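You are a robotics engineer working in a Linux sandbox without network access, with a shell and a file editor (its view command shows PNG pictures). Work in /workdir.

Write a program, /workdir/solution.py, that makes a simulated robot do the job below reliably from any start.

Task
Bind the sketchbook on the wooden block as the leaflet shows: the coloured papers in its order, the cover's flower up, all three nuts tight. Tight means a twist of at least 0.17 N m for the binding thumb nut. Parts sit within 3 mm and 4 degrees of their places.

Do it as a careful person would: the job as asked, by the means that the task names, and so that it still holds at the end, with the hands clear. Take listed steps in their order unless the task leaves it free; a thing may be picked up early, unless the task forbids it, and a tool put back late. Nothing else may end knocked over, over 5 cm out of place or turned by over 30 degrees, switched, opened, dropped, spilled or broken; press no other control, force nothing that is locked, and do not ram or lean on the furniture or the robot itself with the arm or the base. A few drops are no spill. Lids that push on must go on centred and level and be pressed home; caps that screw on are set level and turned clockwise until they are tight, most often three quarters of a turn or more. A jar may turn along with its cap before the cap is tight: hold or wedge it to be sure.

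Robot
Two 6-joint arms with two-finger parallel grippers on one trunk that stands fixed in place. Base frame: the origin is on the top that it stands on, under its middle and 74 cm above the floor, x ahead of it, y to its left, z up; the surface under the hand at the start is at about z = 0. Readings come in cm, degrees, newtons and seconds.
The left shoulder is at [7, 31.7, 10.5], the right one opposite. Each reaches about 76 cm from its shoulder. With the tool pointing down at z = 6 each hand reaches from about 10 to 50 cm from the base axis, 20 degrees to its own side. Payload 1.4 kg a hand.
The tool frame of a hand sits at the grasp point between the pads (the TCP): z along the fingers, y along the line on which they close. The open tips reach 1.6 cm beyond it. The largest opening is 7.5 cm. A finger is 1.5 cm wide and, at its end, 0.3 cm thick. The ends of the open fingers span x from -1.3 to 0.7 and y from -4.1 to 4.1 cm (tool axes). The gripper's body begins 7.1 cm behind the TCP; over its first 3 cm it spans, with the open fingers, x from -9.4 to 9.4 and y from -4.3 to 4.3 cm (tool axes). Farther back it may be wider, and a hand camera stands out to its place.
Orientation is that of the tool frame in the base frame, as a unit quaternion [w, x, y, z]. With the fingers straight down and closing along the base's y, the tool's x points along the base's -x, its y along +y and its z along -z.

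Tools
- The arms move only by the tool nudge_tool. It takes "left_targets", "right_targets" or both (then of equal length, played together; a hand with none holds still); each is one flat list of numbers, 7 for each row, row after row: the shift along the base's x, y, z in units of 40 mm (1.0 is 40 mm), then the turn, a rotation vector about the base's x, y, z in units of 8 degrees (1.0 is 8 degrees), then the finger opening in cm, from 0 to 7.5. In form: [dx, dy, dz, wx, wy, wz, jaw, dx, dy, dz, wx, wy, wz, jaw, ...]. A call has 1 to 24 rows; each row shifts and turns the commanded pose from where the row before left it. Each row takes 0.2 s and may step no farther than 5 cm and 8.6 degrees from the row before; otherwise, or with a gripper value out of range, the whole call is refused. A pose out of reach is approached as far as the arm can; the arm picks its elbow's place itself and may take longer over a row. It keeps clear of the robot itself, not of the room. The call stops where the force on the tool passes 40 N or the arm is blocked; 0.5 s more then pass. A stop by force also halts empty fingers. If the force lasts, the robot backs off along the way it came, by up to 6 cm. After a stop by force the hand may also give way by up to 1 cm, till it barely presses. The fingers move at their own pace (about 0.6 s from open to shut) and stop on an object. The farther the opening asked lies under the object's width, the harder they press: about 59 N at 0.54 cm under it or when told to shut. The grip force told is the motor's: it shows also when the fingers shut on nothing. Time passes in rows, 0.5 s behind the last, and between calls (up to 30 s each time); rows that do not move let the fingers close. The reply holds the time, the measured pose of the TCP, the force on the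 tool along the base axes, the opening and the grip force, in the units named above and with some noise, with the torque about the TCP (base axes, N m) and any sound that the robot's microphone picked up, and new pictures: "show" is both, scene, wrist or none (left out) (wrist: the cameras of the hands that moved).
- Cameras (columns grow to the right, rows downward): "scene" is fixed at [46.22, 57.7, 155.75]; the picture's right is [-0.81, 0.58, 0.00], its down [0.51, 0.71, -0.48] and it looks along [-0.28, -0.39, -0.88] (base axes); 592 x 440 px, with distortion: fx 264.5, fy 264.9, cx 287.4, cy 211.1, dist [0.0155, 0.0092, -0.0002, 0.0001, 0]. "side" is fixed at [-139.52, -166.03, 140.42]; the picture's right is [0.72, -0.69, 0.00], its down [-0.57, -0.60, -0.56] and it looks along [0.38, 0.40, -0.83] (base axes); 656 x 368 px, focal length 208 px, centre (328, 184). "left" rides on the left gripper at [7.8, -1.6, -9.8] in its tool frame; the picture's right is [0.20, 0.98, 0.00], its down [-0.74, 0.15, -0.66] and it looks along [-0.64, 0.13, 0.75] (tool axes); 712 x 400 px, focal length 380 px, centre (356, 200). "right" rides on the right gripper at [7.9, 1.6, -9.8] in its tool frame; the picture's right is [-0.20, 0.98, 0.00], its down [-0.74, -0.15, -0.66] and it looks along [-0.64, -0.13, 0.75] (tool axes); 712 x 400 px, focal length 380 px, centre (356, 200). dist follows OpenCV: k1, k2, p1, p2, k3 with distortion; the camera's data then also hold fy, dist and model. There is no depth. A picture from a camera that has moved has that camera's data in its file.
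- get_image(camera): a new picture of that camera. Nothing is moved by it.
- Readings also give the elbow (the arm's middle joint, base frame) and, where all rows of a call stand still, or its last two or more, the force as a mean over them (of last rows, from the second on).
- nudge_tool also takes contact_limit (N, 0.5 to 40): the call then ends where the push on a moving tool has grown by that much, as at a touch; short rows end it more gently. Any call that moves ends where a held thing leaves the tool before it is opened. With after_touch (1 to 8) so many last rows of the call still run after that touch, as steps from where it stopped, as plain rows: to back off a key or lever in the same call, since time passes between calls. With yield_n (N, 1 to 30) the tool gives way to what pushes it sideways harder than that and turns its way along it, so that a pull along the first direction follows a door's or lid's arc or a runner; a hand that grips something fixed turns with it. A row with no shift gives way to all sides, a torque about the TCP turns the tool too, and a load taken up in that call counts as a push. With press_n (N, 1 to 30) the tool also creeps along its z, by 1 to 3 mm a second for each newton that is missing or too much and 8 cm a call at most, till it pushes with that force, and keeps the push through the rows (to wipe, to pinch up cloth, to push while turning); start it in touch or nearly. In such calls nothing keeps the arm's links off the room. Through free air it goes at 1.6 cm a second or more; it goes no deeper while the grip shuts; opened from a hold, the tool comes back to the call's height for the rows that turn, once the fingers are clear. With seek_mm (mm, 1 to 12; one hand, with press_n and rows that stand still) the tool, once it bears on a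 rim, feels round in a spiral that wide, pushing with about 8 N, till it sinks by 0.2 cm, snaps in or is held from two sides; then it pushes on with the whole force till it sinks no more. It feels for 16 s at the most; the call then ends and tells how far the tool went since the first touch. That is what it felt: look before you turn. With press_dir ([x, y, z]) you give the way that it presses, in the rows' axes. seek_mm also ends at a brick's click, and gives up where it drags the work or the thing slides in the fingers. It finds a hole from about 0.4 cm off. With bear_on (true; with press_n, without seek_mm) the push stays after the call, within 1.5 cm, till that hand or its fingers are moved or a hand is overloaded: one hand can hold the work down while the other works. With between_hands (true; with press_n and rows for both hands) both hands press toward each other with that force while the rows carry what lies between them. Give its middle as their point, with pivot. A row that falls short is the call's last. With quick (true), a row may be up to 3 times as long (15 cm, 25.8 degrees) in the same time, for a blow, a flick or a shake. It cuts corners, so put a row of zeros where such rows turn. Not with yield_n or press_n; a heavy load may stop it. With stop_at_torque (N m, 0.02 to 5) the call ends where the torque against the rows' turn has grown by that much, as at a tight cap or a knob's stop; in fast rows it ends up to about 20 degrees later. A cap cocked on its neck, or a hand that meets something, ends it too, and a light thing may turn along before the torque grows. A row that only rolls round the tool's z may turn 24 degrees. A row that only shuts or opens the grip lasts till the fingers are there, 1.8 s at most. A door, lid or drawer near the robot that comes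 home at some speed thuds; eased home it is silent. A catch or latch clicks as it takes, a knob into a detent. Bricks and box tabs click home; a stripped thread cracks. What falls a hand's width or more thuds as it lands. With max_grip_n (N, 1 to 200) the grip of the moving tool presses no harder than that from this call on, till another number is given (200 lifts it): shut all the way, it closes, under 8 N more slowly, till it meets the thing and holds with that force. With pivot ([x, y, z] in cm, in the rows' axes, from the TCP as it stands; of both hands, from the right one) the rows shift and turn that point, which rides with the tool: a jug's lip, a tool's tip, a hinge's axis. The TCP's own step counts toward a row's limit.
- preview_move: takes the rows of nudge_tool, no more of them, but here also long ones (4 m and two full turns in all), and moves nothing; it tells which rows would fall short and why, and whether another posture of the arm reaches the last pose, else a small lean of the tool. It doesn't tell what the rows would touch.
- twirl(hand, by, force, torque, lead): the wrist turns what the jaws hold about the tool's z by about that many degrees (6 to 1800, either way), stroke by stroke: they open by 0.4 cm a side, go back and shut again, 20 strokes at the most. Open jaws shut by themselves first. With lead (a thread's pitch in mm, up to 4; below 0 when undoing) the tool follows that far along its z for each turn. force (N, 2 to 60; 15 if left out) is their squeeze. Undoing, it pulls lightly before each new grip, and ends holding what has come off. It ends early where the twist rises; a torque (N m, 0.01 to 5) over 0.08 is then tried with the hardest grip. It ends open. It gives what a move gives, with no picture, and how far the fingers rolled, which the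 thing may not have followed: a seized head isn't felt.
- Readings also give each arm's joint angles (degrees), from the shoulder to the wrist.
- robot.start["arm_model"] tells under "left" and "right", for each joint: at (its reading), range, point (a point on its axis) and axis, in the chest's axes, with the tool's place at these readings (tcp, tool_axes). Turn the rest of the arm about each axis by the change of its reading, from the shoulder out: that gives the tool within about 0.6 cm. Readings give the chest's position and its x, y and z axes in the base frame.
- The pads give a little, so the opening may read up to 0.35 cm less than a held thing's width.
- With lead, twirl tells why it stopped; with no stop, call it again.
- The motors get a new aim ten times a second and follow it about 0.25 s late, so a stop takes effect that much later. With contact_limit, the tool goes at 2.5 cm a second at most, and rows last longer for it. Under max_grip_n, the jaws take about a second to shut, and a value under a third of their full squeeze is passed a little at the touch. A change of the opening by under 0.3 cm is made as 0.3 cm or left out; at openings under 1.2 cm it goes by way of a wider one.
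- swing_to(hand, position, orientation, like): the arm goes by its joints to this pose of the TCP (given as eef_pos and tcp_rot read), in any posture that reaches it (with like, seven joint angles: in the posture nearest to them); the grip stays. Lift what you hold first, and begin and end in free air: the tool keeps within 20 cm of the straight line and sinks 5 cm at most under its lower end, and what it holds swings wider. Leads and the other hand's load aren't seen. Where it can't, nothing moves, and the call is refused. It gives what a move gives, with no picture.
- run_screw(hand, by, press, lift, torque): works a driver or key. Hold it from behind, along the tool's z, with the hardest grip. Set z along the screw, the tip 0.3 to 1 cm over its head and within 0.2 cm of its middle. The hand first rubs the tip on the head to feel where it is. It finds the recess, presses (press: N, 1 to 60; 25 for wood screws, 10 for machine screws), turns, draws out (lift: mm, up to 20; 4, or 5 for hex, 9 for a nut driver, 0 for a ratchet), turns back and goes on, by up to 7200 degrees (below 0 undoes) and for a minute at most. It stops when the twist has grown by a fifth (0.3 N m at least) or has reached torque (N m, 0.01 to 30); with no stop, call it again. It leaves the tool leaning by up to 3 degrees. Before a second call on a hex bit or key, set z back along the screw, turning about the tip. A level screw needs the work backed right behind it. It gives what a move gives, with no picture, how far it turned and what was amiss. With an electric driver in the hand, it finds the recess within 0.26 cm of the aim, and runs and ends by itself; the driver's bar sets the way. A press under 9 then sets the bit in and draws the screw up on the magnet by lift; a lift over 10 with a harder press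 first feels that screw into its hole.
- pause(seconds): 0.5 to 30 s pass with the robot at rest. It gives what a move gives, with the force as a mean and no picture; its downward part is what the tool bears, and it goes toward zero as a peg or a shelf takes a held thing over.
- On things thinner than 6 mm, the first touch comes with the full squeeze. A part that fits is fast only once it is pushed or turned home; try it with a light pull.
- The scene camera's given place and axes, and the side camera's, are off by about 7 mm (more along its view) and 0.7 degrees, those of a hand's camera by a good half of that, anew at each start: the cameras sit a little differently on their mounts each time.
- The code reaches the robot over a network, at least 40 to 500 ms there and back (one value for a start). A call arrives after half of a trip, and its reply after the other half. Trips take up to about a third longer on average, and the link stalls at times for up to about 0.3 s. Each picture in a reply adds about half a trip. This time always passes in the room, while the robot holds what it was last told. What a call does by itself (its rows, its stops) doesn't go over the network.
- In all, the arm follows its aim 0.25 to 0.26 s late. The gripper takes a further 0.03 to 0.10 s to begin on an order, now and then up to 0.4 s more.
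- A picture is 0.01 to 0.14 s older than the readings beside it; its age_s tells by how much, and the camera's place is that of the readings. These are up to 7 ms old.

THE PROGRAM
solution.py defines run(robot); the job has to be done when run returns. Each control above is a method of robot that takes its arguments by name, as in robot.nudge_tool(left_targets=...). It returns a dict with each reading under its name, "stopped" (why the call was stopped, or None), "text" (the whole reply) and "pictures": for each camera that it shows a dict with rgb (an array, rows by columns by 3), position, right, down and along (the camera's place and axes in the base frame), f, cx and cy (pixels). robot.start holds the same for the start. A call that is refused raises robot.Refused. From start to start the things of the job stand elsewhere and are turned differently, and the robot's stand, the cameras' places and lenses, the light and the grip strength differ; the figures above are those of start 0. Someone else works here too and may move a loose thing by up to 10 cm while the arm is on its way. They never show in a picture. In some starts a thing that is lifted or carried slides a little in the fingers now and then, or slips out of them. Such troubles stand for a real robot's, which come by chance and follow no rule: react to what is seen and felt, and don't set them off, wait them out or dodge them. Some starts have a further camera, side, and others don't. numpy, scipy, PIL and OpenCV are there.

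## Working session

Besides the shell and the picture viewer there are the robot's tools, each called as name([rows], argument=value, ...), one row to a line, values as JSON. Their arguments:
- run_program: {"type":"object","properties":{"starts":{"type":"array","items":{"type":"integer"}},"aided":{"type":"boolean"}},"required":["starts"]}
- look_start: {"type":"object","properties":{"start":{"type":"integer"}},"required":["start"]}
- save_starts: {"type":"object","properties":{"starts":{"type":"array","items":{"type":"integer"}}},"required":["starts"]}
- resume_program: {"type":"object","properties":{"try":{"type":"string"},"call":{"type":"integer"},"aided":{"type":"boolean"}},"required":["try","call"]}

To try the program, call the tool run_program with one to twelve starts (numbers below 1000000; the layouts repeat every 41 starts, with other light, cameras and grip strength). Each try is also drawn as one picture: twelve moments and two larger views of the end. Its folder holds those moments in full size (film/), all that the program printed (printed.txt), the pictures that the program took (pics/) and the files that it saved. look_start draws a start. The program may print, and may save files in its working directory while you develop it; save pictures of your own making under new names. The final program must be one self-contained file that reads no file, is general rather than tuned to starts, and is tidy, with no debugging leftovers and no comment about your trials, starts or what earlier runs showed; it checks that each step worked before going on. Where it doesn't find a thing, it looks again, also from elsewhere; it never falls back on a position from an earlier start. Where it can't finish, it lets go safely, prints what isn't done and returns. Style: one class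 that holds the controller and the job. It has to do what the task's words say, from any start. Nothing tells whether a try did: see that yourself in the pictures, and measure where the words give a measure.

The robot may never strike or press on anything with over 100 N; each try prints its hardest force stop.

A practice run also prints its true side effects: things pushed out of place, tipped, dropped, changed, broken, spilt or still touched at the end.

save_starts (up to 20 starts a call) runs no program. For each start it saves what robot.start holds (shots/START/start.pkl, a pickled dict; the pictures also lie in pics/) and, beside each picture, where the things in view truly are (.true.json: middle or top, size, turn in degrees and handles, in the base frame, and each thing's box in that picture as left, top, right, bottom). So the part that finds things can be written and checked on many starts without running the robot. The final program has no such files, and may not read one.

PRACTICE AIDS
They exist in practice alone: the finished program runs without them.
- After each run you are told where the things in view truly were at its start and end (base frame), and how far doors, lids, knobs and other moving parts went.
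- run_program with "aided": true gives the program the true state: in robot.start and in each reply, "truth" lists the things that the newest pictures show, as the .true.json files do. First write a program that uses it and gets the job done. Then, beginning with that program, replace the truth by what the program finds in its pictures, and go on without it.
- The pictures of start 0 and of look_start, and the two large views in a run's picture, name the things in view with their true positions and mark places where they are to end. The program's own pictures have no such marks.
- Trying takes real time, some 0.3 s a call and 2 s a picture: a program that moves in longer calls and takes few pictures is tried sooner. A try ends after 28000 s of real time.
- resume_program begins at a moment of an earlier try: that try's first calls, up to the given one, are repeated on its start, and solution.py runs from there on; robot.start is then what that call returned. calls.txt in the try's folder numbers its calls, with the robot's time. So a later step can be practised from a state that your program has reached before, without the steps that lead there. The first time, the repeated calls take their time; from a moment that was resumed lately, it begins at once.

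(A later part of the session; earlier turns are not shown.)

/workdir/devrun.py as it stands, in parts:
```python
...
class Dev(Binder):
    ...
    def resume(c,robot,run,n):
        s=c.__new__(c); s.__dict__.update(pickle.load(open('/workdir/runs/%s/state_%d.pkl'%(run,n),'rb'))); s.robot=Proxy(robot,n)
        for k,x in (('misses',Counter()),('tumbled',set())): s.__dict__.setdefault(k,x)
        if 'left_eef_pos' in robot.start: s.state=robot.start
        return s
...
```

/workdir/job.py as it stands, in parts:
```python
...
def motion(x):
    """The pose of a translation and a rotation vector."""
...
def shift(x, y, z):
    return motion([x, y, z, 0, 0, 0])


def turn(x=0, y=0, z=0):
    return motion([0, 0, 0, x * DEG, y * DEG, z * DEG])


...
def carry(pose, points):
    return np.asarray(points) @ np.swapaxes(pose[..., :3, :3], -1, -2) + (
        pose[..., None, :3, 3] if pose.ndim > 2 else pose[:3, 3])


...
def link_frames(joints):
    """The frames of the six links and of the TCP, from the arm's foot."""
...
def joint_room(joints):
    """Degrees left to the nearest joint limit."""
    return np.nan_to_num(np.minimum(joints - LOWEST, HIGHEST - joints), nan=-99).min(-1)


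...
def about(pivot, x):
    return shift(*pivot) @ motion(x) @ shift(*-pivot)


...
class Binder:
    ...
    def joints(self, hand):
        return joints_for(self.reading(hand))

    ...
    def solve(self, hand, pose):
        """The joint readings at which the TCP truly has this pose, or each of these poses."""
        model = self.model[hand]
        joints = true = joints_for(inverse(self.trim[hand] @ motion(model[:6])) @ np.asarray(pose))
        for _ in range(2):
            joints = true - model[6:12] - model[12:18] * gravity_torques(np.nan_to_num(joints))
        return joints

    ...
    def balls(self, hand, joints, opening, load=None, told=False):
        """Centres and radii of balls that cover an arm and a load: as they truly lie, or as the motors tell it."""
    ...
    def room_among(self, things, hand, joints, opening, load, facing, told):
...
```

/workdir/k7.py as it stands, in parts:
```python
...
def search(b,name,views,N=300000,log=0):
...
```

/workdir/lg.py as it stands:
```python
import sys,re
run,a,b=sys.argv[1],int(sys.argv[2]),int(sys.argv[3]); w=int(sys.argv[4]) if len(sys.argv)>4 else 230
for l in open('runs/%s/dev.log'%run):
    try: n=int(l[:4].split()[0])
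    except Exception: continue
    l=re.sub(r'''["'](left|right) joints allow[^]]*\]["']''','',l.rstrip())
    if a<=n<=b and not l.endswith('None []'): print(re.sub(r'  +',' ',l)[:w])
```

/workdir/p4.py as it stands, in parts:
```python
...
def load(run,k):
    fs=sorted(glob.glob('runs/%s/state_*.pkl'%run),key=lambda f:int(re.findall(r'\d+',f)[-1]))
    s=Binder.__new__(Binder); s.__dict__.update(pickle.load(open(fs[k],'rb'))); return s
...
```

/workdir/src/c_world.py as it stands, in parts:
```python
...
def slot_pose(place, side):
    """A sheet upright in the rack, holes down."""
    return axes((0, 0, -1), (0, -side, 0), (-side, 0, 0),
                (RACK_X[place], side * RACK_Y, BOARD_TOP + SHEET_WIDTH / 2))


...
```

```bash
cd /workdir; cat devrun.py; cat p1.py | head -40; cat p3.py | head -60
```

```text
import sys,pickle,time,os,traceback
from devtools import *
def gs(g): return '(%.1f %.1f a%.0f f%d)'%(g[0,3],g[1,3],np.degrees(np.arctan2(g[1,2],g[0,2])),g[2,1]<0)
class Abort(Exception): pass
class Proxy:
    cap=2800
    def __init__(s,robot,n=0):
        s.r=robot; s.start=robot.start; s.Refused=robot.Refused; s.n=n; s.truth={}; s.f=open('dev.log','w'); s.upd(robot.start); s.t=0
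    def upd(s,r):
        if r.get('truth'): s.last=r['truth']
    def log(s,*a): print('%3d'%s.n,*a,file=s.f,flush=True)
    def __getattr__(s,k):
        fn=getattr(s.r,k)
        def call(**kw):
            try: r=fn(**kw)
            except Exception as e: s.log('REFUSED',k,e); raise
            s.n+=1; s.upd(r); s.t=r.get('t',s.t)
            extra=[l for l in r.get('text','').split('\n') if l and not l.startswith(('t:','left_','right_','chest','head','stops so far','stopped in','left joints allow','right joints allow'))] if k!='get_image' else []
            if r.get('stopped') or extra: s.log('  !!',k,r.get('stopped'),extra)
            if s.t>getattr(s,'cap',2300): raise Abort('time')
            return r
        return call
class Dev(Binder):
    def log(s,*a): s.robot.log(*a)
    def tr(s,name):
        key={'bar':'post bar','strip':'spine strip','block':'binding block'}.get(name,'binding thumb nut' if 'nut' in name else name+' block' if 'paper' in name else name)
        return [t for t in getattr(s.robot,'last',[]) if t['name']==key]
    def B(s):
        if not hasattr(s,'_B'): t=s.tr('block')[0]['centre']; s._B=np.array([t[0],t[1],0])
        return s._B
    def trs(s,name):
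        try: return ' truth '+' '.join('%s y%.0f t%.0f'%(np.array(t['centre'])-s.B(),t['yaw'],t['tilt']) for t in s.tr(name)) if s.tr(name) else ''
        except Exception: return ''
    def snap(s,hand):
        v=super().snap(hand); v.n=s.robot.n; s.keep(v); return v
    def keep(s,v):
        os.makedirs('views',exist_ok=True)
        pickle.dump(dict(view={k:x for k,x in vars(v).items() if k not in('image','distances','rgb','free')},poses={n:s.pose_of(n) for n in list(s.poses)+[h[0] for h in s.held.values()]},model=s.model[v.hand],truth=getattr(s.robot,'last',None),free=np.packbits(v.free)),open('views/%04d.pkl'%v.n,'wb'))
    def locate(s,v):
        c=v.camera; f=super().locate(v); s.log('locate',v.hand,'%.2f %d'%(f.share,f.matched),'' if v.located else 'NO',f6(gap(c,v.camera))); s.keep(v); return f
    def sight(s,views,name,doubt,shape=None,expected=None,**kw):
        if getattr(s,'quiet',0): return super().sight(views,name,doubt,shape,expected,**kw)
        e=s.pose_of(name) if expected is None else expected; f=super().sight(views,name,doubt,shape,expected,**kw); v=views[-1]
        s.log('sight',name,'%.2f %d'%(f.share,f.matched),'at',f6(gap(np.eye(4),f.pose)),'d',f6(gap(e,f.pose))+s.trs(name)); s.keep(v)
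        os.makedirs('ov',exist_ok=True); im=overlay(v,shape or s.shapes[name],f.pose,s.scene([name]),s=2,step=.3); cv2.imwrite('ov/%04d_%s.jpg'%(v.n,name.replace(' ','_')),im); return f
    def detect(s,names,views):
        s.quiet=1; t=time.process_time(); super().detect(names,views); s.quiet=0
        s.log('detect',len(views),'%.0fs'%(time.process_time()-t),[(n,f6(gap(np.eye(4),s.poses[n])) if n in s.poses else None) for n in names],s.trs(names[0]))
    def detect_sheet(s,name,views):
        s.quiet=1; t=time.process_time(); super().detect_sheet(name,views); s.quiet=0
        s.log('detect',name,len(views),'%.0fs'%(time.process_time()-t),f6(gap(np.eye(4),s.poses[name])) if name in s.poses else None,s.trs(name))
    def choose_pinch(s,name):
        r=super().choose_pinch(name); s.log('PINCH',*((r[0],gs(r[1]),'pitch %.0f'%(norm(gap(r[1],r[2])[3:])/DEG)) if r else [None])); return r
    def plan_pass(s,name,giver):
        r=super().plan_pass(name,giver); s.log('PASS',giver,gs(inverse(s.held[giver][1])),'to',gs(r[1]),'at',f6(gap(np.eye(4),r[0]))); return r
    def follow_board(s,*a):
        r=super().follow_board(*a); r and s.log('BOARD MOVED'); return r
    def attempt(s,step):
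        def logged():
            try: return step()
            except s.Failed as e:
                s.log('TROUBLE',e); s.nt=getattr(s,'nt',0)+1
                if s.nt>9: raise Abort('troubles')
                raise
        super().attempt(logged); s.mark(getattr(step,'args',[getattr(step,'__name__','')])[0])
    def through(s,h,P,*a,**k):
        r=super().through(h,P,*a,**k); s.log(' through',h,len(P),'err',f6(gap(P[-1],s.tool(h))),s.stat(h),'g',s.state[h+'_gripper_force']); return r
    def stat(s,h): return 'F%s T%s w%.2f'%(np.round(s.state[h+'_contact_force'],0),np.array(s.state[h+'_ft_torque']),s.state[h+'_width'])
    def line(s,h,pose,*a,**k):
        s.inl=1; r=super().line(h,pose,*a,**k); s.inl=0; s.log(' line',h,pose[:3,3],'err',f6(gap(pose,s.tool(h))),s.stat(h),'room %.0f'%joint_room(s.joints(h))); return r
    def step(s,h,c,*a,**k):
        t=s.tool(h); r=super().step(h,c,*a,**k)
        if not getattr(s,'inl',0): s.log(' step',h,f6(c),'went',f6(gap(t,s.tool(h))),s.stat(h))
        return r
    def route(s,h,g,*a,**k):
        t=time.time(); r=super().route(h,g,*a,**k); s.log(' route',h,len(r)-2,'vias to',g.round(),'%.1fs'%(time.time()-t)); return r
    def jaws(s,h,o,**k):
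        r=super().jaws(h,o,**k); s.log(' jaws',h,o,s.stat(h),'g',s.state[h+'_gripper_force']); return r
    def mark(s,tag):
        s.log('MARK',tag,'t',s.robot.t)
        pickle.dump({k:v for k,v in vars(s).items() if k!='robot'},open('state_%d.pkl'%s.robot.n,'wb'))
    @classmethod
    def resume(c,robot,run,n):
        s=c.__new__(c); s.__dict__.update(pickle.load(open('/workdir/runs/%s/state_%d.pkl'%(run,n),'rb'))); s.robot=Proxy(robot,n)
        for k,x in (('misses',Counter()),('tumbled',set())): s.__dict__.setdefault(k,x)
        if 'left_eef_pos' in robot.start: s.state=robot.start
        return s
def which(robot):
    """the 019 run with this layout"""
    import json
    for r in (82,83,84,85,87,88,89,90,91,92,93):
        if json.load(open('/workdir/runs/019_start%d/pics/000_left.json'%r))['position']==[round(float(x),2) for x in robot.start['pictures']['left']['position']]: return r
def after_survey(cls,robot):
    r=which(robot); s=cls.resume(robot,'019_start%d'%r,39); s.robot.n=0; s.start=r
    s.state=robot.start; s.opening={h:WIDEST for h in FOOT}
    with suppress(s.Short): s.lift(LEFT,4,pace=1.5)
    with suppress(s.Short): s.step(RIGHT,np.array([-2.0,0,3.0,0,0,0]))
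    s.swing(LEFT,PARKED[LEFT]); s.swing(RIGHT,PARKED[RIGHT]); s.robot.get_image(camera='scene'); s.B()
    return s
from devtools import *
import pickle,re
from collections import Counter
D=pickle.load(open('runs/023_start82/self_left.pkl','rb'))
J=np.array([j for j,_ in D]); txt=[t for _,t in D]
print(Counter(re.sub(r'short by.*','',t)[:110] for t in txt).most_common(8))
bad=np.array(['meet' in t for t in txt]); ok=np.array(['every row' in t for t in txt])
L=link_frames(J); hb=hand_balls(LEFT,4.0)
c=carry(L[:,6],hb[:,:3])
inner=np.concatenate([carry(L[:,l],[p]) for l,p,_ in FOOT_BALLS+UPPER_BALLS],1); ri=np.array([r for *_,r in FOOT_BALLS+UPPER_BALLS])
d=norm(c[:,:,None]-inner[:,None],axis=-1)-hb[:,3][None,:,None]-ri
o=d.min((1,2))
for a in np.arange(-3,4,.5):
    m=(o>=a)&(o<a+.5); print(a,bad[m].sum(),ok[m].sum())
for k in np.flatnonzero(bad&(o>1.2))[:25]:
    i,j=np.unravel_index(d[k].argmin(),d[k].shape); print(J[k].round(),o[k].round(1),hb[i].round(1),j,re.findall(r'short by [\d.]+',txt[k]))
print()
for k in np.flatnonzero(ok&(o<1.0))[:25]:
    i,j=np.unravel_index(d[k].argmin(),d[k].shape); print(J[k].round(),o[k].round(1),hb[i].round(1),j)
from PIL import Image
im=np.full((900,1350,3),255,np.uint8)
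# free space witnessed by OK poses: hand ball surfaces, by height slices
zs=[(-10.5,-8.5),(-8.5,-6.5),(-6.5,-4),(-4,-1),(-1,3),(3,8)]
for n,(a,b) in enumerate(zs):
    ox,oy=225+450*(n%3),225+450*(n//3)
    for k in np.flatnonzero(ok):
        for p,r in zip(c[k],hb[:,3]):
            if a<=p[2]<b and abs(p[0])<18 and abs(p[1])<18: cv2.circle(im,(int(ox+12*p[0]),int(oy-12*p[1])),max(int(12*r),1),(0,160,0),1)
    cv2.circle(im,(ox,oy),int(6.2*12),(255,0,0),1); cv2.putText(im,'%.1f..%.1f'%(a,b),(ox-210,oy-200),0,.6,(0,0,0))
    for k in np.flatnonzero(bad&(o>0.8)):
        for p,r in zip(c[k],hb[:,3]):
            if a<=p[2]<b and np.hypot(*p[:2])<14: cv2.circle(im,(int(ox+12*p[0]),int(oy-12*p[1])),1,(0,0,255),-1)
cv2.imwrite('p1.png',im)
from devtools import *
import pickle,re,types
from collections import Counter
L,D=pickle.load(open('runs/024_start84/self_right.pkl','rb'))
J=np.array([j for j,_ in D]); txt=[t for _,t in D]
print(Counter(re.sub(r'short by.*','',t)[:110] for t in txt).most_common(8))
bad=np.array(['meet' in t for t in txt]); ok=np.array(['every row' in t for t in txt])
s=Binder(types.SimpleNamespace(start={}))
o=s.room_among([],RIGHT,J,1.2,None,L,True)
c,r=s.balls(RIGHT,J,1.2,None,True); th,tr=s.balls(LEFT,L[None],7.5,None,True)
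d=np.c_[(cdist(c.reshape(-1,3),th[0])-tr),distances(placed(shift(*FOOT[LEFT]),ARM_BASE),c.reshape(-1,3))].reshape(len(J),len(r),-1)-r[:,None]
for a in np.arange(-2,3,.5):
    m=(o>=a)&(o<a+.5); print(a,bad[m].sum(),ok[m].sum())
nm=lambda i:(ARM_BALLS[i] if i<len(ARM_BALLS) else hand_balls(RIGHT,1.2)[i-len(ARM_BALLS)].round(1))
for sel in (bad&(o>.4),ok&(o<-.5)):
    print(Counter(str((nm(i),'base' if j==len(tr) else j)) for i,j in (np.unravel_index(d[k].argmin(),d[k].shape) for k in np.flatnonzero(sel))).most_common(8))
D=pickle.load(open('runs/023_start82/self_left.pkl','rb')); J=np.array([j for j,_ in D]); bad=np.array(['meet' in t for _,t in D])
o=s.room_among([],LEFT,J,4,None,np.array(PARKED[RIGHT],float),True)
print([(a,bad[(o>=a)&(o<a+.25)].sum(),(~bad)[(o>=a)&(o<a+.25)].sum()) for a in np.arange(-1,1.5,.25)])
```

```bash
cd /workdir; for r in 111 117 106 110; do echo == $r; grep -E "TROUBLE|!!" runs/025_start$r/dev.log | cut -c1-330 | head -8; done
```

```text
== 111
475   !! nudge_tool None ["left hand out of reach, approached as far as the arm can: row 3 (row 3: the arm would meet the robot's body; short by 0.7 cm and 0.0 degrees)"]
475 TROUBLE the left arm fell short
480   !! nudge_tool None ["left hand out of reach, approached as far as the arm can: row 1 (row 1: the arm would meet the robot's body; short by 0.4 cm and 0.0 degrees)"]
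480 TROUBLE the left arm fell short
485   !! nudge_tool None ["left hand out of reach, approached as far as the arm can: row 1 (row 1: the arm would meet the robot's body; short by 0.6 cm and 0.0 degrees)"]
485 TROUBLE the left arm fell short
488   !! nudge_tool None ["left hand out of reach, approached as far as the arm can: row 2 (row 2: the arm would meet the robot's body; short by 0.3 cm and 0.0 degrees)"]
491   !! nudge_tool None ["left hand out of reach, approached as far as the arm can: row 1 (row 1: the arm would meet the robot's body; short by 0.7 cm and 0.0 degrees)"]
== 117
567   !! nudge_tool stopped in row 8 (left hand): the torque grew by the amount asked; the commanded pose is now the measured one []
663   !! nudge_tool stopped in row 18 (left hand): the torque grew by the amount asked; the commanded pose is now the measured one []
667   !! nudge_tool None ["left hand out of reach, approached as far as the arm can: row 19 (row 19: the arm would meet the robot's body; short by 0.4 cm and 2.0 degrees)"]
668   !! nudge_tool None ["left hand out of reach, approached as far as the arm can: row 1 (row 1: the arm would meet the robot's body; short by 0.4 cm and 2.0 degrees)"]
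669   !! nudge_tool None ["left hand out of reach, approached as far as the arm can: row 1 (row 1: the arm would meet the robot's body; short by 0.5 cm and 2.0 degrees)"]
669 TROUBLE the left arm did not get to its place
672   !! nudge_tool None ["left hand out of reach, approached as far as the arm can: row 2 (row 2: the arm would meet the robot's body; short by 1.3 cm and 1.0 degrees)"]
673   !! nudge_tool None ["left hand out of reach, approached as far as the arm can: row 1 (row 1: the arm would meet the robot's body; short by 1.0 cm and 1.0 degrees)"]
== 106
 88 TROUBLE the nut 2 was not where it had been
162   !! nudge_tool None ['right hand out of reach, approached as far as the arm can: row 2 (row 2: the arm would meet the other arm; short by 0.5 cm and 3.0 degrees)']
162 TROUBLE the right arm fell short
225   !! nudge_tool None ['right hand out of reach, approached as far as the arm can: row 2 (row 2: the arm would meet the other arm; short by 0.6 cm and 3.0 degrees)']
225 TROUBLE the right arm fell short
277   !! nudge_tool None ['right hand out of reach, approached as far as the arm can: row 2 (row 2: the arm would meet the other arm; short by 0.6 cm and 3.0 degrees)']
277 TROUBLE the right arm fell short
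328   !! nudge_tool None ['right hand out of reach, approached as far as the arm can: row 2 (row 2: the arm would meet the other arm; short by 0.6 cm and 3.0 degrees)']
== 110
128   !! nudge_tool None ['right hand out of reach, approached as far as the arm can: row 2 (row 2: the arm would meet the other arm; short by 0.5 cm and 4.0 degrees)']
128 TROUBLE the right arm fell short
170   !! nudge_tool None ['right hand out of reach, approached as far as the arm can: row 2 (row 2: the arm would meet the other arm; short by 0.4 cm and 3.0 degrees)']
170 TROUBLE the right arm fell short
222   !! nudge_tool None ['right hand out of reach, approached as far as the arm can: row 3 (row 3: the arm would meet the other arm; short by 0.6 cm and 5.0 degrees)']
222 TROUBLE the right arm fell short
272   !! nudge_tool None ['right hand out of reach, approached as far as the arm can: row 2 (row 2: the arm would meet the other arm; short by 0.3 cm and 3.0 degrees)']
272 TROUBLE the right arm fell short
```

```bash
cd /workdir; python3 lg.py 025_start110 118 135 230; python3 lg.py 025_start111 466 480 230; python3 lg.py 025_start117 663 670 230
```

```text
118 sight back cover 0.95 179 at [-2.00 -0.00 11.09 | 0.12 2.03 -0.04] d [0.04 0.00 -0.07 | 0.02 0.06 0.03] truth [-2. 0. 11.1] y90 t178
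119 line right [-7.43 -5.48 10.36] err [0.07 0.03 0.04 | -0.23 -0.11 -0.00] F[-0. -1. 1.] T[-0.04 0. 0.01] w0.23 room 17
120 sight back cover 0.89 169 at [-2.02 0.00 10.27 | -0.21 1.92 0.01] d [-0.02 -0.01 0.16 | 0.02 0.15 -0.03] truth [-2. 0. 10.3] y90 t178
121 line right [-7.43 -5.45 9.29] err [0.05 -0.02 0.08 | -0.10 0.06 -0.11] F[-0. -2. 1.] T[-0.05 0.04 -0.01] w0.23 room 17
122 sight back cover 0.95 176 at [-2.04 -0.04 9.19 | 0.32 1.72 -0.01] d [-0.00 -0.01 -0.07 | 0.42 -0.22 0.09] truth [-2. -0.1 9.2] y90 t178
123 line right [-7.44 -5.44 8.52] err [0.00 -0.06 -0.15 | 0.14 -0.13 0.15] F[-0. 1. 1.] T[ 0.01 0.04 -0.03] w0.23 room 17
124 sight back cover 0.97 177 at [-2.06 -0.08 8.05 | 0.11 1.84 0.06] d [0.05 -0.03 -0.12 | -0.03 0.10 -0.09] truth [-2. -0.1 8. ] y90 t178
125 line right [-7.48 -5.41 7.74] err [-0.11 0.01 -0.02 | -0.14 0.04 0.18] F[ 0. -1. 2.] T[-0.06 -0.01 -0.03] w0.23 room 17
126 sight back cover 0.98 177 at [-2.18 0.03 7.49 | -0.31 1.73 0.17] d [0.04 0.01 0.12 | -0.17 -0.18 0.00] truth [-2.1 0. 7.5] y90 t178
127 jaws right 1.0 F[-0. -1. 1.] T[-0.02 0.02 0.01] w1.03 g 0.4
128 !! nudge_tool None ['right hand out of reach, approached as far as the arm can: row 2 (row 2: the arm would meet the other arm; short by 0.5 cm and 4.0 degrees)']
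128 TROUBLE the right arm fell short
129 step right [0.00 0.00 3.50 | 0.00 0.00 0.00] went [0.04 0.07 3.56 | 0.67 -0.14 0.05] F[ 0. 3. -2.] T[ 0.03 -0.04 -0.04] w1.03
129 route right 1 vias to [ 25. -25. 120. 15. 0. 90.] 0.1s
131 sight back cover 0.99 202 at [-2.12 -0.06 6.04 | 0.05 -0.21 0.05] d [-0.02 -0.06 -0.01 | 0.05 -0.21 0.05] truth [-2.1 -0.1 6.1] y90 t180
131 MARK back cover t 270.0
132 jaws left 2.6 F[1. 2. 1.] T[-0.02 0. -0.03] w2.62 g 0.1
132 route left 0 vias to [ 32. 18. 79. 65. 30. -55.] 0.0s
134 locate left 0.94 513 [0.06 0.01 -0.05 | -0.10 0.00 0.16]
134 sight white paper 0.95 229 at [0.79 25.50 6.80 | 127.13 0.04 -127.41] d [-0.01 0.00 0.00 | 0.01 0.13 0.02] truth [ 0.8 25.5 6.8] y90 t90
466 locate left 0.94 221 [-0.04 -0.07 0.00 | 0.07 -0.01 -0.14]
466 sight strip 0.94 119 at [2.66 -0.09 9.96 | 0.18 -4.10 0.01] d [0.01 0.00 -0.07 | -0.00 0.09 0.08] truth [ 2.7 -0.1 10.1] y90 t11
467 jaws left 3.2 F[3. 0. 1.] T[-0.02 0.03 -0.04] w3.16 g 0.0
468 step left [-0.43 -0.48 2.93 | 0.00 0.00 0.00] went [-0.35 -0.51 2.83 | -0.02 -0.14 -0.09] F[-1. -0. -1.] T[-0.01 -0.06 0. ] w3.16
468 route left 0 vias to [ 26. 1. 86. 68. -23. -101.] 0.0s
470 jaws left 7.5 F[-1. -1. -1.] T[0. 0. 0.] w7.50 g 0.1
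471 locate left 0.93 629 [0.01 -0.06 0.05 | -0.01 -0.08 -0.13]
471 sight bar 1.00 69 at [2.66 -0.08 5.88 | 0.00 -0.00 0.11] d [-0.04 -0.08 0.00 | 0.00 -0.00 0.11] truth [ 2.7 -0.1 8. ] y90 t0
471 sight strip 0.97 222 at [2.67 -0.16 9.80 | 0.13 -0.08 0.22] d [-0.01 -0.04 0.05 | 0.13 -0.08 0.09] truth [ 2.7 -0.1 9.7] y90 t0
471 MARK lay_strip t 789.7
472 jaws left 4.0 F[ 0. -0. 0.] T[0.01 0. 0.04] w4.00 g 0.1
472 route left 0 vias to [ 39. -36. 140. 76. -5. 71.] 0.1s
474 locate left 0.69 369 [-0.01 -0.02 -0.07 | 0.15 -0.00 -0.17]
474 sight nut 1 0.93 67 at [-27.80 4.59 0.45 | -0.05 0.01 -30.00] d [0.08 -0.03 -0.08 | -0.04 0.02 -0.00] truth [-13.3 11.5 1.5] y-38 t0 [-27.8 4.6 0.6] y-52 t0
475 !! nudge_tool None ["left hand out of reach, approached as far as the arm can: row 3 (row 3: the arm would meet the robot's body; short by 0.7 cm and 0.0 degrees)"]
475 TROUBLE the left arm fell short
477 jaws left 4.0 F[ 0. -1. -1.] T[ 0. -0.02 0. ] w4.00 g 0.1
477 route left 0 vias to [ 39. -35. 140. 74. -4. 61.] 0.0s
479 locate left 0.82 560 [0.01 -0.07 -0.04 | 0.16 0.02 -0.15]
479 sight nut 1 0.99 71 at [-27.76 4.59 0.45 | -0.07 0.04 -20.00] d [0.04 -0.00 -0.00 | -0.03 0.03 -0.00] truth [-13.3 11.5 1.5] y-38 t0 [-27.8 4.6 0.6] y-52 t0
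480 !! nudge_tool None ["left hand out of reach, approached as far as the arm can: row 1 (row 1: the arm would meet the robot's body; short by 0.4 cm and 0.0 degrees)"]
480 TROUBLE the left arm fell short
663 !! nudge_tool stopped in row 18 (left hand): the torque grew by the amount asked; the commanded pose is now the measured one []
663 through left 19 err [-0.07 0.01 -0.11 | 0.32 -0.43 3.94] F[ 1. -0. 1.] T[ 0. -0.07 -0.07] w2.17 g 23.5
664 jaws left 3.4 F[-0. 0. -0.] T[-0.02 0.01 0.02] w3.36 g 0.1
665 step left [-0.43 0.58 2.91 | 0.00 0.00 0.00] went [-0.36 0.52 2.93 | 0.15 -0.20 0.13] F[-3. -1. -1.] T[ 0. -0.03 0.02] w3.36
665 MARK nut 2 t 1404.0
666 jaws left 4.0 F[2. 1. 1.] T[-0.03 0. 0.01] w3.97 g 0.0
666 route left 0 vias to [ 39. -38. 140. 73. 4. -33.] 0.0s
667 !! nudge_tool None ["left hand out of reach, approached as far as the arm can: row 19 (row 19: the arm would meet the robot's body; short by 0.4 cm and 2.0 degrees)"]
667 route left 0 vias to [ 39. -38. 140. 73. 4. -33.] 0.0s
668 !! nudge_tool None ["left hand out of reach, approached as far as the arm can: row 1 (row 1: the arm would meet the robot's body; short by 0.4 cm and 2.0 degrees)"]
668 route left 0 vias to [ 39. -38. 140. 73. 4. -33.] 0.0s
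669 !! nudge_tool None ["left hand out of reach, approached as far as the arm can: row 1 (row 1: the arm would meet the robot's body; short by 0.5 cm and 2.0 degrees)"]
669 TROUBLE the left arm did not get to its place
670 step left [0.00 0.00 3.50 | 0.00 0.00 0.00] went [0.03 0.08 3.53 | 0.28 -0.24 0.32] F[ 0. 0. -1.] T[ 0.01 -0.02 0.02] w3.97
```

```bash
cd /workdir; ls runs/025_start110 | head -30; sed -n 125,131p runs/025_start110/calls.txt | cut -c1-200; cat > solution.py <<'EOF'
import sys; sys.path.insert(0,'/workdir')
from devrun import *
import re
def run(robot):
    s=Dev.resume(robot,'025_start110',131); s.state=robot.start
    s.opening[RIGHT]=1.0
    tool=s.tool(RIGHT); L=s.joints(LEFT); print(tool[:3,3].round(2),L.round(),s.joints(RIGHT).round(),s.model[LEFT][:3].round(1))
    out=[]
    for dx,dy in ((0,0),(0,-3.1),(0,-4.5),(-1.4,-3.1),(-2.8,-3.1),(-2.8,0),(-2.8,-1.5)):
        for yaw in (-16,-8,0,8,16,24,32):
            end=shift(dx,dy,0)@about(carry(tool,[0,0,FINGERTIP]),[0,0,0,0,0,yaw*DEG])@tool
            q=s.solve(RIGHT,[tool,end]); R=link_frames(q)[:,6]; c=gap(R[0],R[1])/8
            rows=np.tile(np.r_[c[:3]/4,c[3:]/DEG/8,1.0],8).tolist()
            t=robot.preview_move(right_targets=rows)['text']
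            m=re.search(r'\(row (\d+): ([^;]*)',t)
            qq=s.solve(RIGHT,[motion(np.r_[gap(tool,end)[:3]*k/8,0,0,0])@about(tool[:3,3],np.r_[0,0,0,gap(tool,end)[3:]*k/8])@tool for k in range(9)])
            o=s.room_among([],RIGHT,qq,1.0,None,L,True)
            print(dx,dy,yaw,(m.group(1),m.group(2)[15:]) if m else 'ok',o.round(1),q[1].round())
    print(t)
EOF
```

```text
calls.txt
dev.log
film
film.png
ov
pics
printed.txt
solution.py
state_131.pkl
state_173.pkl
state_225.pkl
state_26.pkl
state_276.pkl
state_337.pkl
state_39.pkl
state_433.pkl
state_73.pkl
views
125 257.9 s nudge_tool
126 258.6 s get_image
127 260.8 s nudge_tool
128 262.2 s nudge_tool
129 264.3 s nudge_tool
130 270.0 s nudge_tool
131 270.6 s get_image
```

resume_program(try="025_start110", call=127, aided=true)

```text
start 110: the program ran to its end; ended at 288 s after 49 calls; force stops 0; side effects: cover back is still touched; picture: runs/026_start110/film.png
truly, at the start (base frame, cm): post bar middle [16.5, 53.0, 3.5], turned -63.0 degrees; back cover middle [32.8, 13.5, 6.8], turned 90.0 degrees; white paper block middle [36.8, 64.5, 6.8], turned 90.0 degrees; yellow paper block middle [40.8, 13.5, 6.8], turned 90.0 degrees; pink paper block middle [40.8, 64.5, 6.8], turned 90.0 degrees; blue paper block middle [28.8, 13.5, 6.8], turned 90.0 degrees; brown paper block middle [36.8, 13.5, 6.8], turned 90.0 degrees; front cover middle [28.8, 64.5, 6.8], turned 90.0 degrees; spine strip middle [20.5, 12.0, 2.2], turned -90.0 degrees; binding thumb nut middle [15.9, 65.3, 1.5], turned -36.0 degrees; yellow t-shirt middle [38.7, -16.0, 2.2], its own corners (two of the hem, then the upper outer ends) [[33.7, -18.3, 0.3], [39.1, -15.4, 0.2], [41.9, -22.2, 0.1], [34.3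, -4.5, 0.1]], the middle of its top edge [43.2, -12.5, 0.2], 22% lying open; bookbinding board middle [30.0, 39.0, 2.0], turned -90.0 degrees; binding block middle [36.0, 39.0, 3.4], turned -90.0 degrees
truly, at the end (base frame, cm): post bar middle [38.7, 39.0, 8.0], turned -90.0 degrees; back cover middle [33.9, 39.0, 6.8], turned 90.0 degrees; white paper block middle [36.8, 64.5, 6.8], turned 90.0 degrees; yellow paper block middle [40.8, 13.5, 6.8], turned 90.0 degrees; pink paper block middle [40.8, 64.5, 6.8], turned 90.0 degrees; blue paper block middle [28.8, 13.5, 6.8], turned 90.0 degrees; brown paper block middle [36.8, 13.5, 6.8], turned 90.0 degrees; front cover middle [28.8, 64.5, 6.8], turned 90.0 degrees; spine strip middle [20.5, 12.0, 2.2], turned -90.0 degrees; binding thumb nut middle [15.9, 65.3, 1.5], turned -36.0 degrees; bookbinding board middle [30.0, 39.0, 2.0], turned -90.0 degrees; binding block middle [36.0, 39.0, 3.4], turned -90.0 degrees; bookbinding leaflet middle [56.7, 36.9, 13.3], turned -91.0 degrees; pantograph kit board middle [37.0, 22.0, -29.4], turned -90.0 degrees
75. 105.]
-2.8 -3.1 0 ('4', 'eet the other arm') [-0.  -0.2 -0.4 -0.6 -0.8 -0.9 -1.1 -1.4 -1.9] [ 86.  54.  89. -52. -65. 101.]
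-2.8 -3.1 8 ('3', 'eet the other arm') [-0.  -0.1 -0.2 -0.2 -0.5 -1.1 -1.7 -2.1 -2.5] [ 84.  51.  96. -57. -55. 100.]
-2.8 -3.1 16 ('3', 'eet the other arm') [-0.   0.   0.1 -0.3 -0.9 -1.5 -1.8 -2.  -1.9] [ 81.  49. 100. -61. -45.  99.]
-2.8 -3.1 24 ('3', 'eet the other arm') [-0.   0.1  0.2 -0.5 -1.1 -1.4 -1.4 -1.2 -1.1] [ 78.  48. 104. -64. -34.  98.]
-2.8 -3.1 32 ('2', 'eet the other arm') [-0.   0.3  0.  -0.7 -1.  -0.9 -0.7 -0.3  0.3] [ 75.  47. 105. -65. -22.  97.]
-2.8 0 -16 ('2', 'eet the other arm') [-0.  -0.5 -1.4 -2.3 -3.1 -4.  -4.8 -5.7 -6.5] [ 89.  70.  52. -17. -84. 115.]
-2.8 0 -8 ('2', 'eet the other arm') [-0.  -0.3 -0.8 -1.4 -1.9 -2.5 -3.  -3.5 -4. ] [ 88.  64.  67. -37. -75. 105.]
-2.8 0 0 ('3', 'eet the other arm') [-0.  -0.2 -0.4 -0.6 -0.8 -1.  -1.2 -1.4 -1.6] [ 86.  60.  77. -46. -66. 101.]
-2.8 0 8 ('6', 'eet the other arm') [-0.  -0.1 -0.2 -0.3 -0.3 -0.4 -0.5 -1.  -1.4] [ 84.  56.  85. -52. -56. 100.]
-2.8 0 16 ('6', 'eet the other arm') [-0.   0.   0.1  0.1 -0.3 -0.8 -1.3 -1.8 -2.3] [ 82.  54.  90. -56. -45.  99.]
-2.8 0 24 ('3', 'eet the other arm') [-0.   0.1  0.3 -0.1 -0.7 -1.2 -1.7 -1.9 -2.1] [ 79.  53.  94. -58. -34.  98.]
-2.8 0 32 ('3', 'eet the other arm') [-0.   0.3  0.4 -0.4 -0.9 -1.3 -1.4 -1.2 -0.9] [ 76.  52.  96. -60. -23.  97.]
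-2.8 -1.5 -16 ('2', 'eet the other arm') [-0.  -0.4 -1.2 -1.9 -2.6 -3.3 -4.  -4.7 -5.3] [ 89.  65.  61. -22. -84. 115.]
-2.8 -1.5 -8 ('2', 'eet the other arm') [-0.  -0.3 -0.6 -0.9 -1.3 -1.7 -2.1 -2.4 -2.8] [ 88.  60.  74. -40. -75. 105.]
-2.8 -1.5 0 ('6', 'eet the other arm') [-0.  -0.2 -0.4 -0.6 -0.8 -1.  -1.2 -1.3 -1.5] [ 86.  57.  83. -49. -66. 101.]
-2.8 -1.5 8 ('4', 'eet the other arm') [-0.  -0.1 -0.2 -0.2 -0.3 -0.6 -1.2 -1.7 -2.2] [ 84.  54.  90. -54. -55. 100.]
-2.8 -1.5 16 ('3', 'eet the other arm') [-0.   0.   0.1  0.  -0.6 -1.2 -1.7 -2.2 -2.5] [ 81.  52.  95. -58. -45.  99.]
-2.8 -1.5 24 ('3', 'eet the other arm') [-0.   0.1  0.3 -0.3 -0.9 -1.4 -1.7 -1.7 -1.5] [ 79.  50.  99. -61. -34.  98.]
-2.8 -1.5 32 ('3', 'eet the other arm') [-0.   0.3  0.2 -0.5 -1.  -1.2 -1.  -0.8 -0.5] [ 75.  50. 101. -63. -23.  97.]
right hand would fall short: row 3, 4, 5, 6, 7, 8 (row 3: the arm would meet the other arm; short by 0.4 cm and 4.0 degrees; no clear posture reaches the last pose from here; it does with the tool turned by [-12.0, 9.0, 2.0] degrees about the base axes)
```

```bash
cd /workdir; head -30 runs/026_start110/printed.txt | cut -c1-170
```

```text
[-7.57 -5.41  7.72] [ 40.   1.  86.  76. -30. -91.] [ 83.  60.  76. -46. -63. 101.] [-31.1  -9.2  10.9]
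0 0 -16 ok [-0.  -0.3 -0.9 -1.5 -2.1 -2.6 -3.2 -3.7 -4.6] [ 86.  70.  53. -23. -81. 110.]
0 0 -8 ok [-0.  -0.1 -0.3 -0.6 -0.9 -1.2 -1.5 -1.8 -2.1] [ 85.  64.  66. -38. -72. 103.]
0 0 0 ok [-0. -0. -0. -0. -0. -0. -0. -0. -0.] [ 83.  60.  76. -46. -63. 101.]
0 0 8 ok [-0.   0.1  0.2  0.3  0.4  0.6  0.7  0.8  0.9] [ 81.  57.  83. -51. -53.  99.]
0 0 16 ok [-0.   0.2  0.4  0.7  1.   0.8  0.6  0.5  0.4] [ 79.  55.  88. -55. -42.  98.]
0 0 24 ('6', 'eet the other arm') [-0.   0.3  0.7  0.9  0.6  0.5  0.4  0.5  0.7] [ 76.  54.  92. -57. -31.  98.]
0 0 32 ('4', 'eet the other arm') [-0.   0.5  1.   0.6  0.5  0.5  0.7  1.1  1.7] [ 73.  53.  93. -59. -20.  97.]
0 -3.1 -16 ('3', 'eet the other arm') [-0.  -0.2 -0.4 -0.7 -1.1 -1.4 -1.7 -2.  -2.4] [ 86.  62.  70. -32. -81. 110.]
0 -3.1 -8 ok [-0.  -0.1 -0.2 -0.3 -0.4 -0.5 -0.6 -0.7 -0.8] [ 85.  58.  80. -45. -72. 103.]
0 -3.1 0 ok [-0. -0. -0. -0.  0.  0.  0.  0.  0.] [ 83.  55.  88. -52. -62. 101.]
0 -3.1 8 ('7', 'eet the other arm') [-0.   0.1  0.2  0.3  0.5  0.6  0.4  0.3  0.2] [ 80.  52.  94. -57. -52.  99.]
0 -3.1 16 ('5', 'eet the other arm') [-0.   0.2  0.5  0.7  0.4  0.3  0.3  0.4  0.6] [ 78.  50.  99. -60. -41.  98.]
0 -3.1 24 ('4', 'eet the other arm') [-0.   0.3  0.7  0.5  0.3  0.3  0.6  1.1  1.5] [ 75.  49. 102. -63. -30.  98.]
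0 -3.1 32 ('3', 'eet the other arm') [-0.   0.5  0.7  0.4  0.4  0.7  1.4  1.9  2.7] [ 72.  49. 103. -64. -19.  97.]
0 -4.5 -16 ('3', 'eet the other arm') [-0.  -0.2 -0.4 -0.6 -0.8 -0.9 -1.1 -1.2 -1.4] [ 86.  59.  76. -35. -81. 110.]
0 -4.5 -8 ok [-0.  -0.1 -0.2 -0.3 -0.4 -0.5 -0.6 -0.7 -0.7] [ 84.  55.  86. -48. -72. 103.]
0 -4.5 0 ok [-0.  -0.  -0.   0.   0.   0.   0.1  0.1  0.1] [ 83.  52.  93. -55. -62. 101.]
0 -4.5 8 ('6', 'eet the other arm') [-0.   0.1  0.2  0.4  0.5  0.4  0.3  0.3  0.4] [ 80.  50.  99. -60. -52.  99.]
0 -4.5 16 ('4', 'eet the other arm') [-0.   0.2  0.5  0.5  0.3  0.3  0.4  0.7  1.1] [ 77.  48. 103. -63. -41.  98.]
0 -4.5 24 ('3', 'eet the other arm') [-0.   0.3  0.7  0.4  0.3  0.5  0.9  1.4  2. ] [ 74.  47. 106. -65. -30.  98.]
0 -4.5 32 ('3', 'eet the other arm') [-0.   0.5  0.6  0.3  0.5  1.   1.6  2.4  3.3] [ 71.  47. 107. -66. -19.  97.]
-1.4 -3.1 -16 ('2', 'eet the other arm') [-0.  -0.3 -0.6 -1.1 -1.5 -2.  -2.4 -2.8 -3.2] [ 87.  62.  70. -29. -83. 112.]
-1.4 -3.1 -8 ok [-0.  -0.2 -0.4 -0.6 -0.8 -1.  -1.2 -1.4 -1.5] [ 86.  58.  81. -44. -73. 104.]
-1.4 -3.1 0 ('6', 'eet the other arm') [-0.  -0.1 -0.2 -0.3 -0.4 -0.5 -0.6 -0.6 -0.7] [ 84.  54.  89. -52. -64. 101.]
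-1.4 -3.1 8 ('4', 'eet the other arm') [-0.  -0.   0.   0.1  0.1 -0.3 -0.6 -0.9 -1.2] [ 82.  52.  95. -57. -54.  99.]
-1.4 -3.1 16 ('3', 'eet the other arm') [-0.   0.1  0.3  0.2 -0.2 -0.6 -0.8 -0.8 -0.7] [ 79.  50. 100. -61. -43.  98.]
-1.4 -3.1 24 ('3', 'eet the other arm') [-0.   0.2  0.5 -0.  -0.4 -0.5 -0.4 -0.   0.2] [ 76.  49. 103. -63. -32.  98.]
-1.4 -3.1 32 ('3', 'eet the other arm') [-0.   0.4  0.4 -0.2 -0.3 -0.1  0.3  0.8  1.4] [ 73.  48. 104. -65. -21.  97.]
-2.8 -3.1 -16 ('2', 'eet the other arm') [-0.  -0.4 -0.9 -1.4 -2.  -2.5 -3.  -3.5 -3.9] [ 89.  61.  69. -26. -84. 115.]
```

```bash
cd /workdir; cat > solution.py <<'EOF'
import sys; sys.path.insert(0,'/workdir')
from devrun import *
import re
def run(robot):
    s=Dev.resume(robot,'025_start110',131); s.state=robot.start
    s.opening[RIGHT]=1.0
    tool=s.tool(RIGHT); L=s.joints(LEFT); D=[]; f=open('map.txt','w')
    for dy in (0,-2,-4):
      print('dy',dy,file=f)
      for dx in (1,0,-.5,-1,-1.5,-2):
        o=[]
        for yaw in (-16,-12,-8,-4,0,4,8,12,16,24):
            end=shift(dx,dy,0)@about(carry(tool,[0,0,FINGERTIP]),[0,0,0,0,0,yaw*DEG])@tool
            q=s.solve(RIGHT,[tool,end]); R=link_frames(q)[:,6]; c=gap(R[0],R[1])
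            t=robot.preview_move(right_targets=np.r_[c[:3]/4,c[3:]/DEG/8,1.0].tolist())['text']
            m=re.search(r'short by ([\d.]+) cm and ([\d.]+)',t); D.append((q[1],t))
            o.append('%s%5.1f'%('X' if m else ' ',s.room_among([],RIGHT,q[1:],1.0,None,L,True)[0]))
        print('%5.1f'%dx,' | '.join(o),file=f)
    pickle.dump((L,D),open('self_right.pkl','wb'))
EOF
```

```text
(no output)
```

resume_program(try="025_start110", call=127, aided=true)

```text
start 110: the program ran to its end; ended at 357 s after 180 calls; force stops 0; side effects: cover back is still touched; picture: runs/027_start110/film.png
truly, at the start (base frame, cm): post bar middle [16.5, 53.0, 3.5], turned -63.0 degrees; back cover middle [32.8, 13.5, 6.8], turned 90.0 degrees; white paper block middle [36.8, 64.5, 6.8], turned 90.0 degrees; yellow paper block middle [40.8, 13.5, 6.8], turned 90.0 degrees; pink paper block middle [40.8, 64.5, 6.8], turned 90.0 degrees; blue paper block middle [28.8, 13.5, 6.8], turned 90.0 degrees; brown paper block middle [36.8, 13.5, 6.8], turned 90.0 degrees; front cover middle [28.8, 64.5, 6.8], turned 90.0 degrees; spine strip middle [20.5, 12.0, 2.2], turned -90.0 degrees; binding thumb nut middle [15.9, 65.3, 1.5], turned -36.0 degrees; yellow t-shirt middle [38.7, -16.0, 2.2], its own corners (two of the hem, then the upper outer ends) [[33.7, -18.3, 0.3], [39.1, -15.4, 0.2], [41.9, -22.2, 0.1], [34.3, -4.5, 0.1]], the middle of its top edge [43.2, -12.5, 0.2], 22% lying open; bookbinding board middle [30.0, 39.0, 2.0], turned -90.0 degrees; binding block middle [36.0, 39.0, 3.4], turned -90.0 degrees
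truly, at the end (base frame, cm): post bar middle [38.7, 39.0, 8.0], turned -90.0 degrees; back cover middle [33.8, 39.0, 6.8], turned 90.0 degrees; white paper block middle [36.8, 64.5, 6.8], turned 90.0 degrees; yellow paper block middle [40.8, 13.5, 6.8], turned 90.0 degrees; pink paper block middle [40.8, 64.5, 6.8], turned 90.0 degrees; blue paper block middle [28.8, 13.5, 6.8], turned 90.0 degrees; green paper block middle [32.8, 64.5, 6.8], turned 90.0 degrees; brown paper block middle [36.8, 13.5, 6.8], turned 90.0 degrees; front cover middle [28.8, 64.5, 6.8], turned 90.0 degrees; spine strip middle [20.5, 12.0, 2.2], turned -90.0 degrees; binding thumb nut middle [32.3, 51.5, 1.5], turned -71.0 degrees; bookbinding board middle [30.0, 39.0, 2.0], turned -90.0 degrees; binding block middle [36.0, 39.0, 3.4], turned -90.0 degrees; bookbinding leaflet middle [56.7, 36.9, 13.3], turned -91.0 degrees; pantograph kit board middle [37.0, 22.0, -29.4], turned -90.0 degrees
```

```bash
cd /workdir; cat runs/027_start110/map.txt
```

```text
dy 0
  1.0 X -3.7 | X -2.3 | X -1.3 | X -0.1 |    0.5 |    1.0 |    1.5 |    1.5 |    1.4 |    1.7
  0.0 X -4.6 | X -3.2 | X -2.1 | X -0.9 |   -0.0 |    0.4 |    0.9 |    0.6 | X  0.4 | X  0.7
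 -0.5 X -5.0 | X -3.6 | X -2.5 | X -1.3 |   -0.3 |    0.2 |    0.5 | X  0.1 | X -0.1 | X  0.2
 -1.0 X -5.4 | X -4.0 | X -2.9 | X -1.6 |   -0.6 |   -0.1 |    0.1 | X -0.4 | X -0.6 | X -0.3
 -1.5 X -5.7 | X -4.4 | X -3.2 | X -2.0 | X -0.8 |   -0.4 | X -0.4 | X -0.8 | X -1.1 | X -0.8
 -2.0 X -5.9 | X -4.8 | X -3.6 | X -2.3 | X -1.1 | X -0.7 | X -0.8 | X -1.3 | X -1.5 | X -1.3
dy -2
  1.0 X -2.3 | X -1.2 | X -0.2 |    0.1 |    0.6 |    1.0 |    1.3 |    1.2 |    1.4 |    2.1
  0.0 X -3.1 | X -2.0 | X -0.8 |   -0.4 |    0.0 |    0.5 | X  0.3 | X  0.2 | X  0.4 | X  1.2
 -0.5 X -3.5 | X -2.3 | X -1.1 |   -0.7 |   -0.3 | X  0.1 | X -0.2 | X -0.3 | X -0.1 | X  0.7
 -1.0 X -3.9 | X -2.6 | X -1.4 |   -1.0 | X -0.5 | X -0.3 | X -0.7 | X -0.8 | X -0.6 | X  0.3
 -1.5 X -4.2 | X -2.9 | X -1.7 |   -1.2 | X -0.8 | X -0.8 | X -1.1 | X -1.3 | X -1.1 | X -0.2
 -2.0 X -4.5 | X -3.2 | X -1.9 | X -1.5 | X -1.1 | X -1.2 | X -1.6 | X -1.8 | X -1.6 | X -0.7
dy -4
  1.0 X -1.0 |   -0.6 |   -0.2 |    0.2 |    0.6 |    1.1 |    1.3 |    1.5 |    1.9 |    2.7
  0.0 X -1.7 |   -1.1 |   -0.8 |   -0.4 |    0.1 | X  0.3 | X  0.3 | X  0.5 | X  0.9 | X  1.8
 -0.5 X -2.0 |   -1.4 |   -1.0 | X -0.6 | X -0.2 | X -0.2 | X -0.2 | X  0.1 | X  0.5 | X  1.3
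 -1.0 X -2.3 |   -1.6 |   -1.3 | X -0.9 | X -0.5 | X -0.7 | X -0.7 | X -0.4 | X  0.0 | X  0.9
 -1.5 X -2.5 | X -1.9 | X -1.6 | X -1.2 | X -1.0 | X -1.2 | X -1.2 | X -0.9 | X -0.5 | X  0.4
 -2.0 X -2.8 | X -2.2 | X -1.9 | X -1.5 | X -1.4 | X -1.7 | X -1.6 | X -1.3 | X -0.9 | X -0.0
```

```bash
cd /workdir; cat > p7.py <<'EOF'
from p4 import *
import glob,os
seen=0
for d in sorted(glob.glob('runs/019_*')+glob.glob('runs/02[0125]_*')):
    fs=glob.glob(d+'/state_*.pkl')
    if len(fs)<4: continue
    s=load(os.path.basename(d),3)
    if not hasattr(s,'_B') or s._B[0]>37: continue
    L=s.solve(LEFT,WATCH@inverse(MOUNT[LEFT])); s.trim[RIGHT]=np.eye(4)
    T=shift(2.7,0,7.25)@turn(y=2)@shift(-4.8,0,0)@SHEET_GRASP[RIGHT]; q=s.solve(RIGHT,T)
    R=shift(*FOOT[RIGHT])@link_frames(q)
    c,r=s.balls(RIGHT,q[None],.5,None,True)
    print(d[5:],s._B[:2],q.round(),'tcp',R[6][:3,3].round(1),'wrist',R[4][:3,3].round(1),'cam',(R[6]@MOUNT[RIGHT])[:3,3].round(1),'hd %.0f'%np.degrees(np.arctan2(R[6][1,2],R[6][0,2])),s.room_among([],RIGHT,q[None],.5,None,L,True).round(1),s.room_among([],RIGHT,q[None],.5,None,L,False).round(1))
EOF
python3 p7.py
```

```text
022_start100 [36. 39.] [ 80.  63.  72. -40. -58.  91.] tcp [29.6 33.7  7.4] wrist [15.9 23.5  8.5] cam [17.7 37.5  9.1] hd 22 [1.9] [0.9]
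022_start105 [36. 39.] [ 80.  62.  74. -41. -58.  97.] tcp [29.4 33.5  8. ] wrist [15.5 23.3  8.6] cam [17.5 37.1 10.5] hd 22 [1.7] [1.4]
022_start95 [36. 34.] [ 79.  55.  92. -51. -58.  93.] tcp [29.5 28.4  7. ] wrist [15.5 18.5  7.9] cam [17.6 32.4  8.8] hd 20 [1.9] [1.8]
022_start96 [36. 34.] [ 80.  53.  92. -51. -58.  97.] tcp [28.6 28.8  8.5] wrist [14.7 18.6  9. ] cam [16.8 32.4 10.9] hd 21 [1.4] [0.9]
022_start99 [36. 39.] [ 80.  62.  74. -41. -59.  97.] tcp [29.  33.5  8.3] wrist [15.1 23.3  8.7] cam [17.1 37.1 10.8] hd 22 [1.5] [0.1]
025_start106 [36. 34.] [ 81.  53.  94. -56. -58.  94.] tcp [27.5 28.9  9.5] wrist [13.9 18.3  9.3] cam [15.4 32.1 11.7] hd 23 [1.] [1.]
025_start110 [36. 39.] [ 83.  61.  76. -46. -63. 101.] tcp [26.7 33.  10.4] wrist [12.6 23.2  9.7] cam [14.9 36.6 13.5] hd 20 [0.1] [0.1]
```

```bash
cd /workdir; cat > p8.py <<'EOF'
from p4 import *
for r in (107,112,108,113):
    s=load('025_start%d'%r,3); print(r,s._B[:2],s.model[LEFT][6:12].round(1))
    for n in ('yellow paper','pink paper','brown paper','blue paper'):
        P=slot_pose(*SLOTS[n])@SHEET_GRASP[LEFT]
        print(' ',n,s.solve(LEFT,P).round(),s.solve(LEFT,P@shift(0,0,-5.5)).round(),'lean y',joint_room(s.solve(LEFT,[P@turn(y=a)@shift(0,0,-5.5) for a in (-20,-10,0,10,20)])).round(),'x',joint_room(s.solve(LEFT,[P@shift(0,0,-5.5)@turn(x=a) for a in (-10,-5,5,10)])).round(),'up',joint_room(s.solve(LEFT,[shift(0,0,h)@P for h in (2,4,5)])).round())
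EOF
python3 p8.py
```

```text
107 [41. 34.] [ 0.   0.   0.3 -4.1 -1.2 -1.7]
  yellow paper [-14.  33.  67.  75. -33.  75.] [ -9.  34.  54.  89. -34.  81.] lean y [  4.   2.  -1.  -7. -16.] x [ 19.   9. -13. -99.] up [ 8.  3. -0.]
  pink paper [ 23.  37.  60.  71.  33. -61.] [ 19.  38.  49.  84.  34. -65.] lean y [ 21.  13.   4. -10. -99.] x [-99. -10.  14.  24.] up [12.  6.  2.]
  brown paper [-15.  23.  82.  69. -33.  74.] [-10.  23.  71.  83. -34.  79.] lean y [ 9.  8.  5.  1. -4.] x [ 22.  14.  -4. -13.] up [14. 10.  7.]
  blue paper [-19.   5. 104.  62. -32.  69.] [-13.   4.  94.  76. -33.  76.] lean y [13. 13. 12.  9.  4.] x [25. 19.  5. -2.] up [21. 17. 14.]
112 [41. 39.] [-0.   0.3  0.2 -2.5  1.4 -1.1]
  yellow paper [ -6.  30.  71.  76. -36.  83.] [ -2.  32.  57.  91. -36.  88.] lean y [-6. -3. -3. -5. -8.] x [ 16.   7. -14. -28.] up [ 7.  2. -1.]
  pink paper [ 30.  41.  54.  68.  29. -54.] [ 26.  40.  44.  80.  30. -58.] lean y [ 33.  21.   8. -99. -99.] x [-99.  -8.  18.  27.] up [15.  8.  3.]
  brown paper [ -7.  20.  85.  72. -36.  82.] [ -2.  21.  73.  86. -36.  88.] lean y [-1.  2.  2.  1. -1.] x [ 19.  11.  -6. -15.] up [12.  7.  5.]
  blue paper [ -9.   3. 107.  67. -36.  80.] [ -3.   3.  96.  81. -36.  87.] lean y [1. 5. 7. 6. 5.] x [20. 13.  0. -6.] up [17. 12. 10.]
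108 [41. 34.] [ 0.  -0.2  0.6 -2.4  0.2 -1.9]
  yellow paper [-14.  31.  70.  72. -34.  75.] [ -9.  32.  58.  86. -35.  80.] lean y [  7.   6.   2.  -3. -10.] x [ 21.  12.  -8. -23.] up [12.  6.  4.]
  pink paper [ 23.  35.  63.  68.  32. -60.] [ 19.  35.  53.  81.  33. -65.] lean y [ 24.  16.   7.  -4. -99.] x [-99.  -5.  17.  26.] up [15. 10.  7.]
  brown paper [-15.  21.  84.  66. -34.  73.] [-10.  21.  74.  80. -35.  79.] lean y [11. 11.  8.  4. -1.] x [ 25.  17.  -1. -10.] up [17. 12. 10.]
  blue paper [-19.   4. 106.  60. -33.  69.] [-13.   3.  96.  74. -34.  76.] lean y [15. 16. 14. 11.  6.] x [27. 21.  7.  0.] up [24. 19. 17.]
113 [41. 34.] [-0.   0.6  0.3  1.   1.4 -1. ]
  yellow paper [-13.  28.  74.  68. -35.  74.] [ -9.  29.  62.  82. -36.  80.] lean y [10.  9.  6.  1. -5.] x [ 24.  15.  -4. -16.] up [15. 10.  7.]
  pink paper [ 25.  32.  67.  63.  31. -60.] [ 21.  32.  57.  76.  32. -65.] lean y [ 28.  20.  12.   1. -99.] x [-16.   1.  21.  30.] up [20. 14. 11.]
  brown paper [-15.  18.  87.  63. -35.  73.] [-10.  18.  77.  77. -36.  79.] lean y [13. 13. 11.  7.  2.] x [27. 19.  3. -6.] up [20. 15. 13.]
  blue paper [-19.   1. 108.  58. -35.  68.] [-13.   0.  98.  72. -36.  75.] lean y [16. 17. 16. 13.  9.] x [29. 22.  9.  3.] up [26. 21. 19.]
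```

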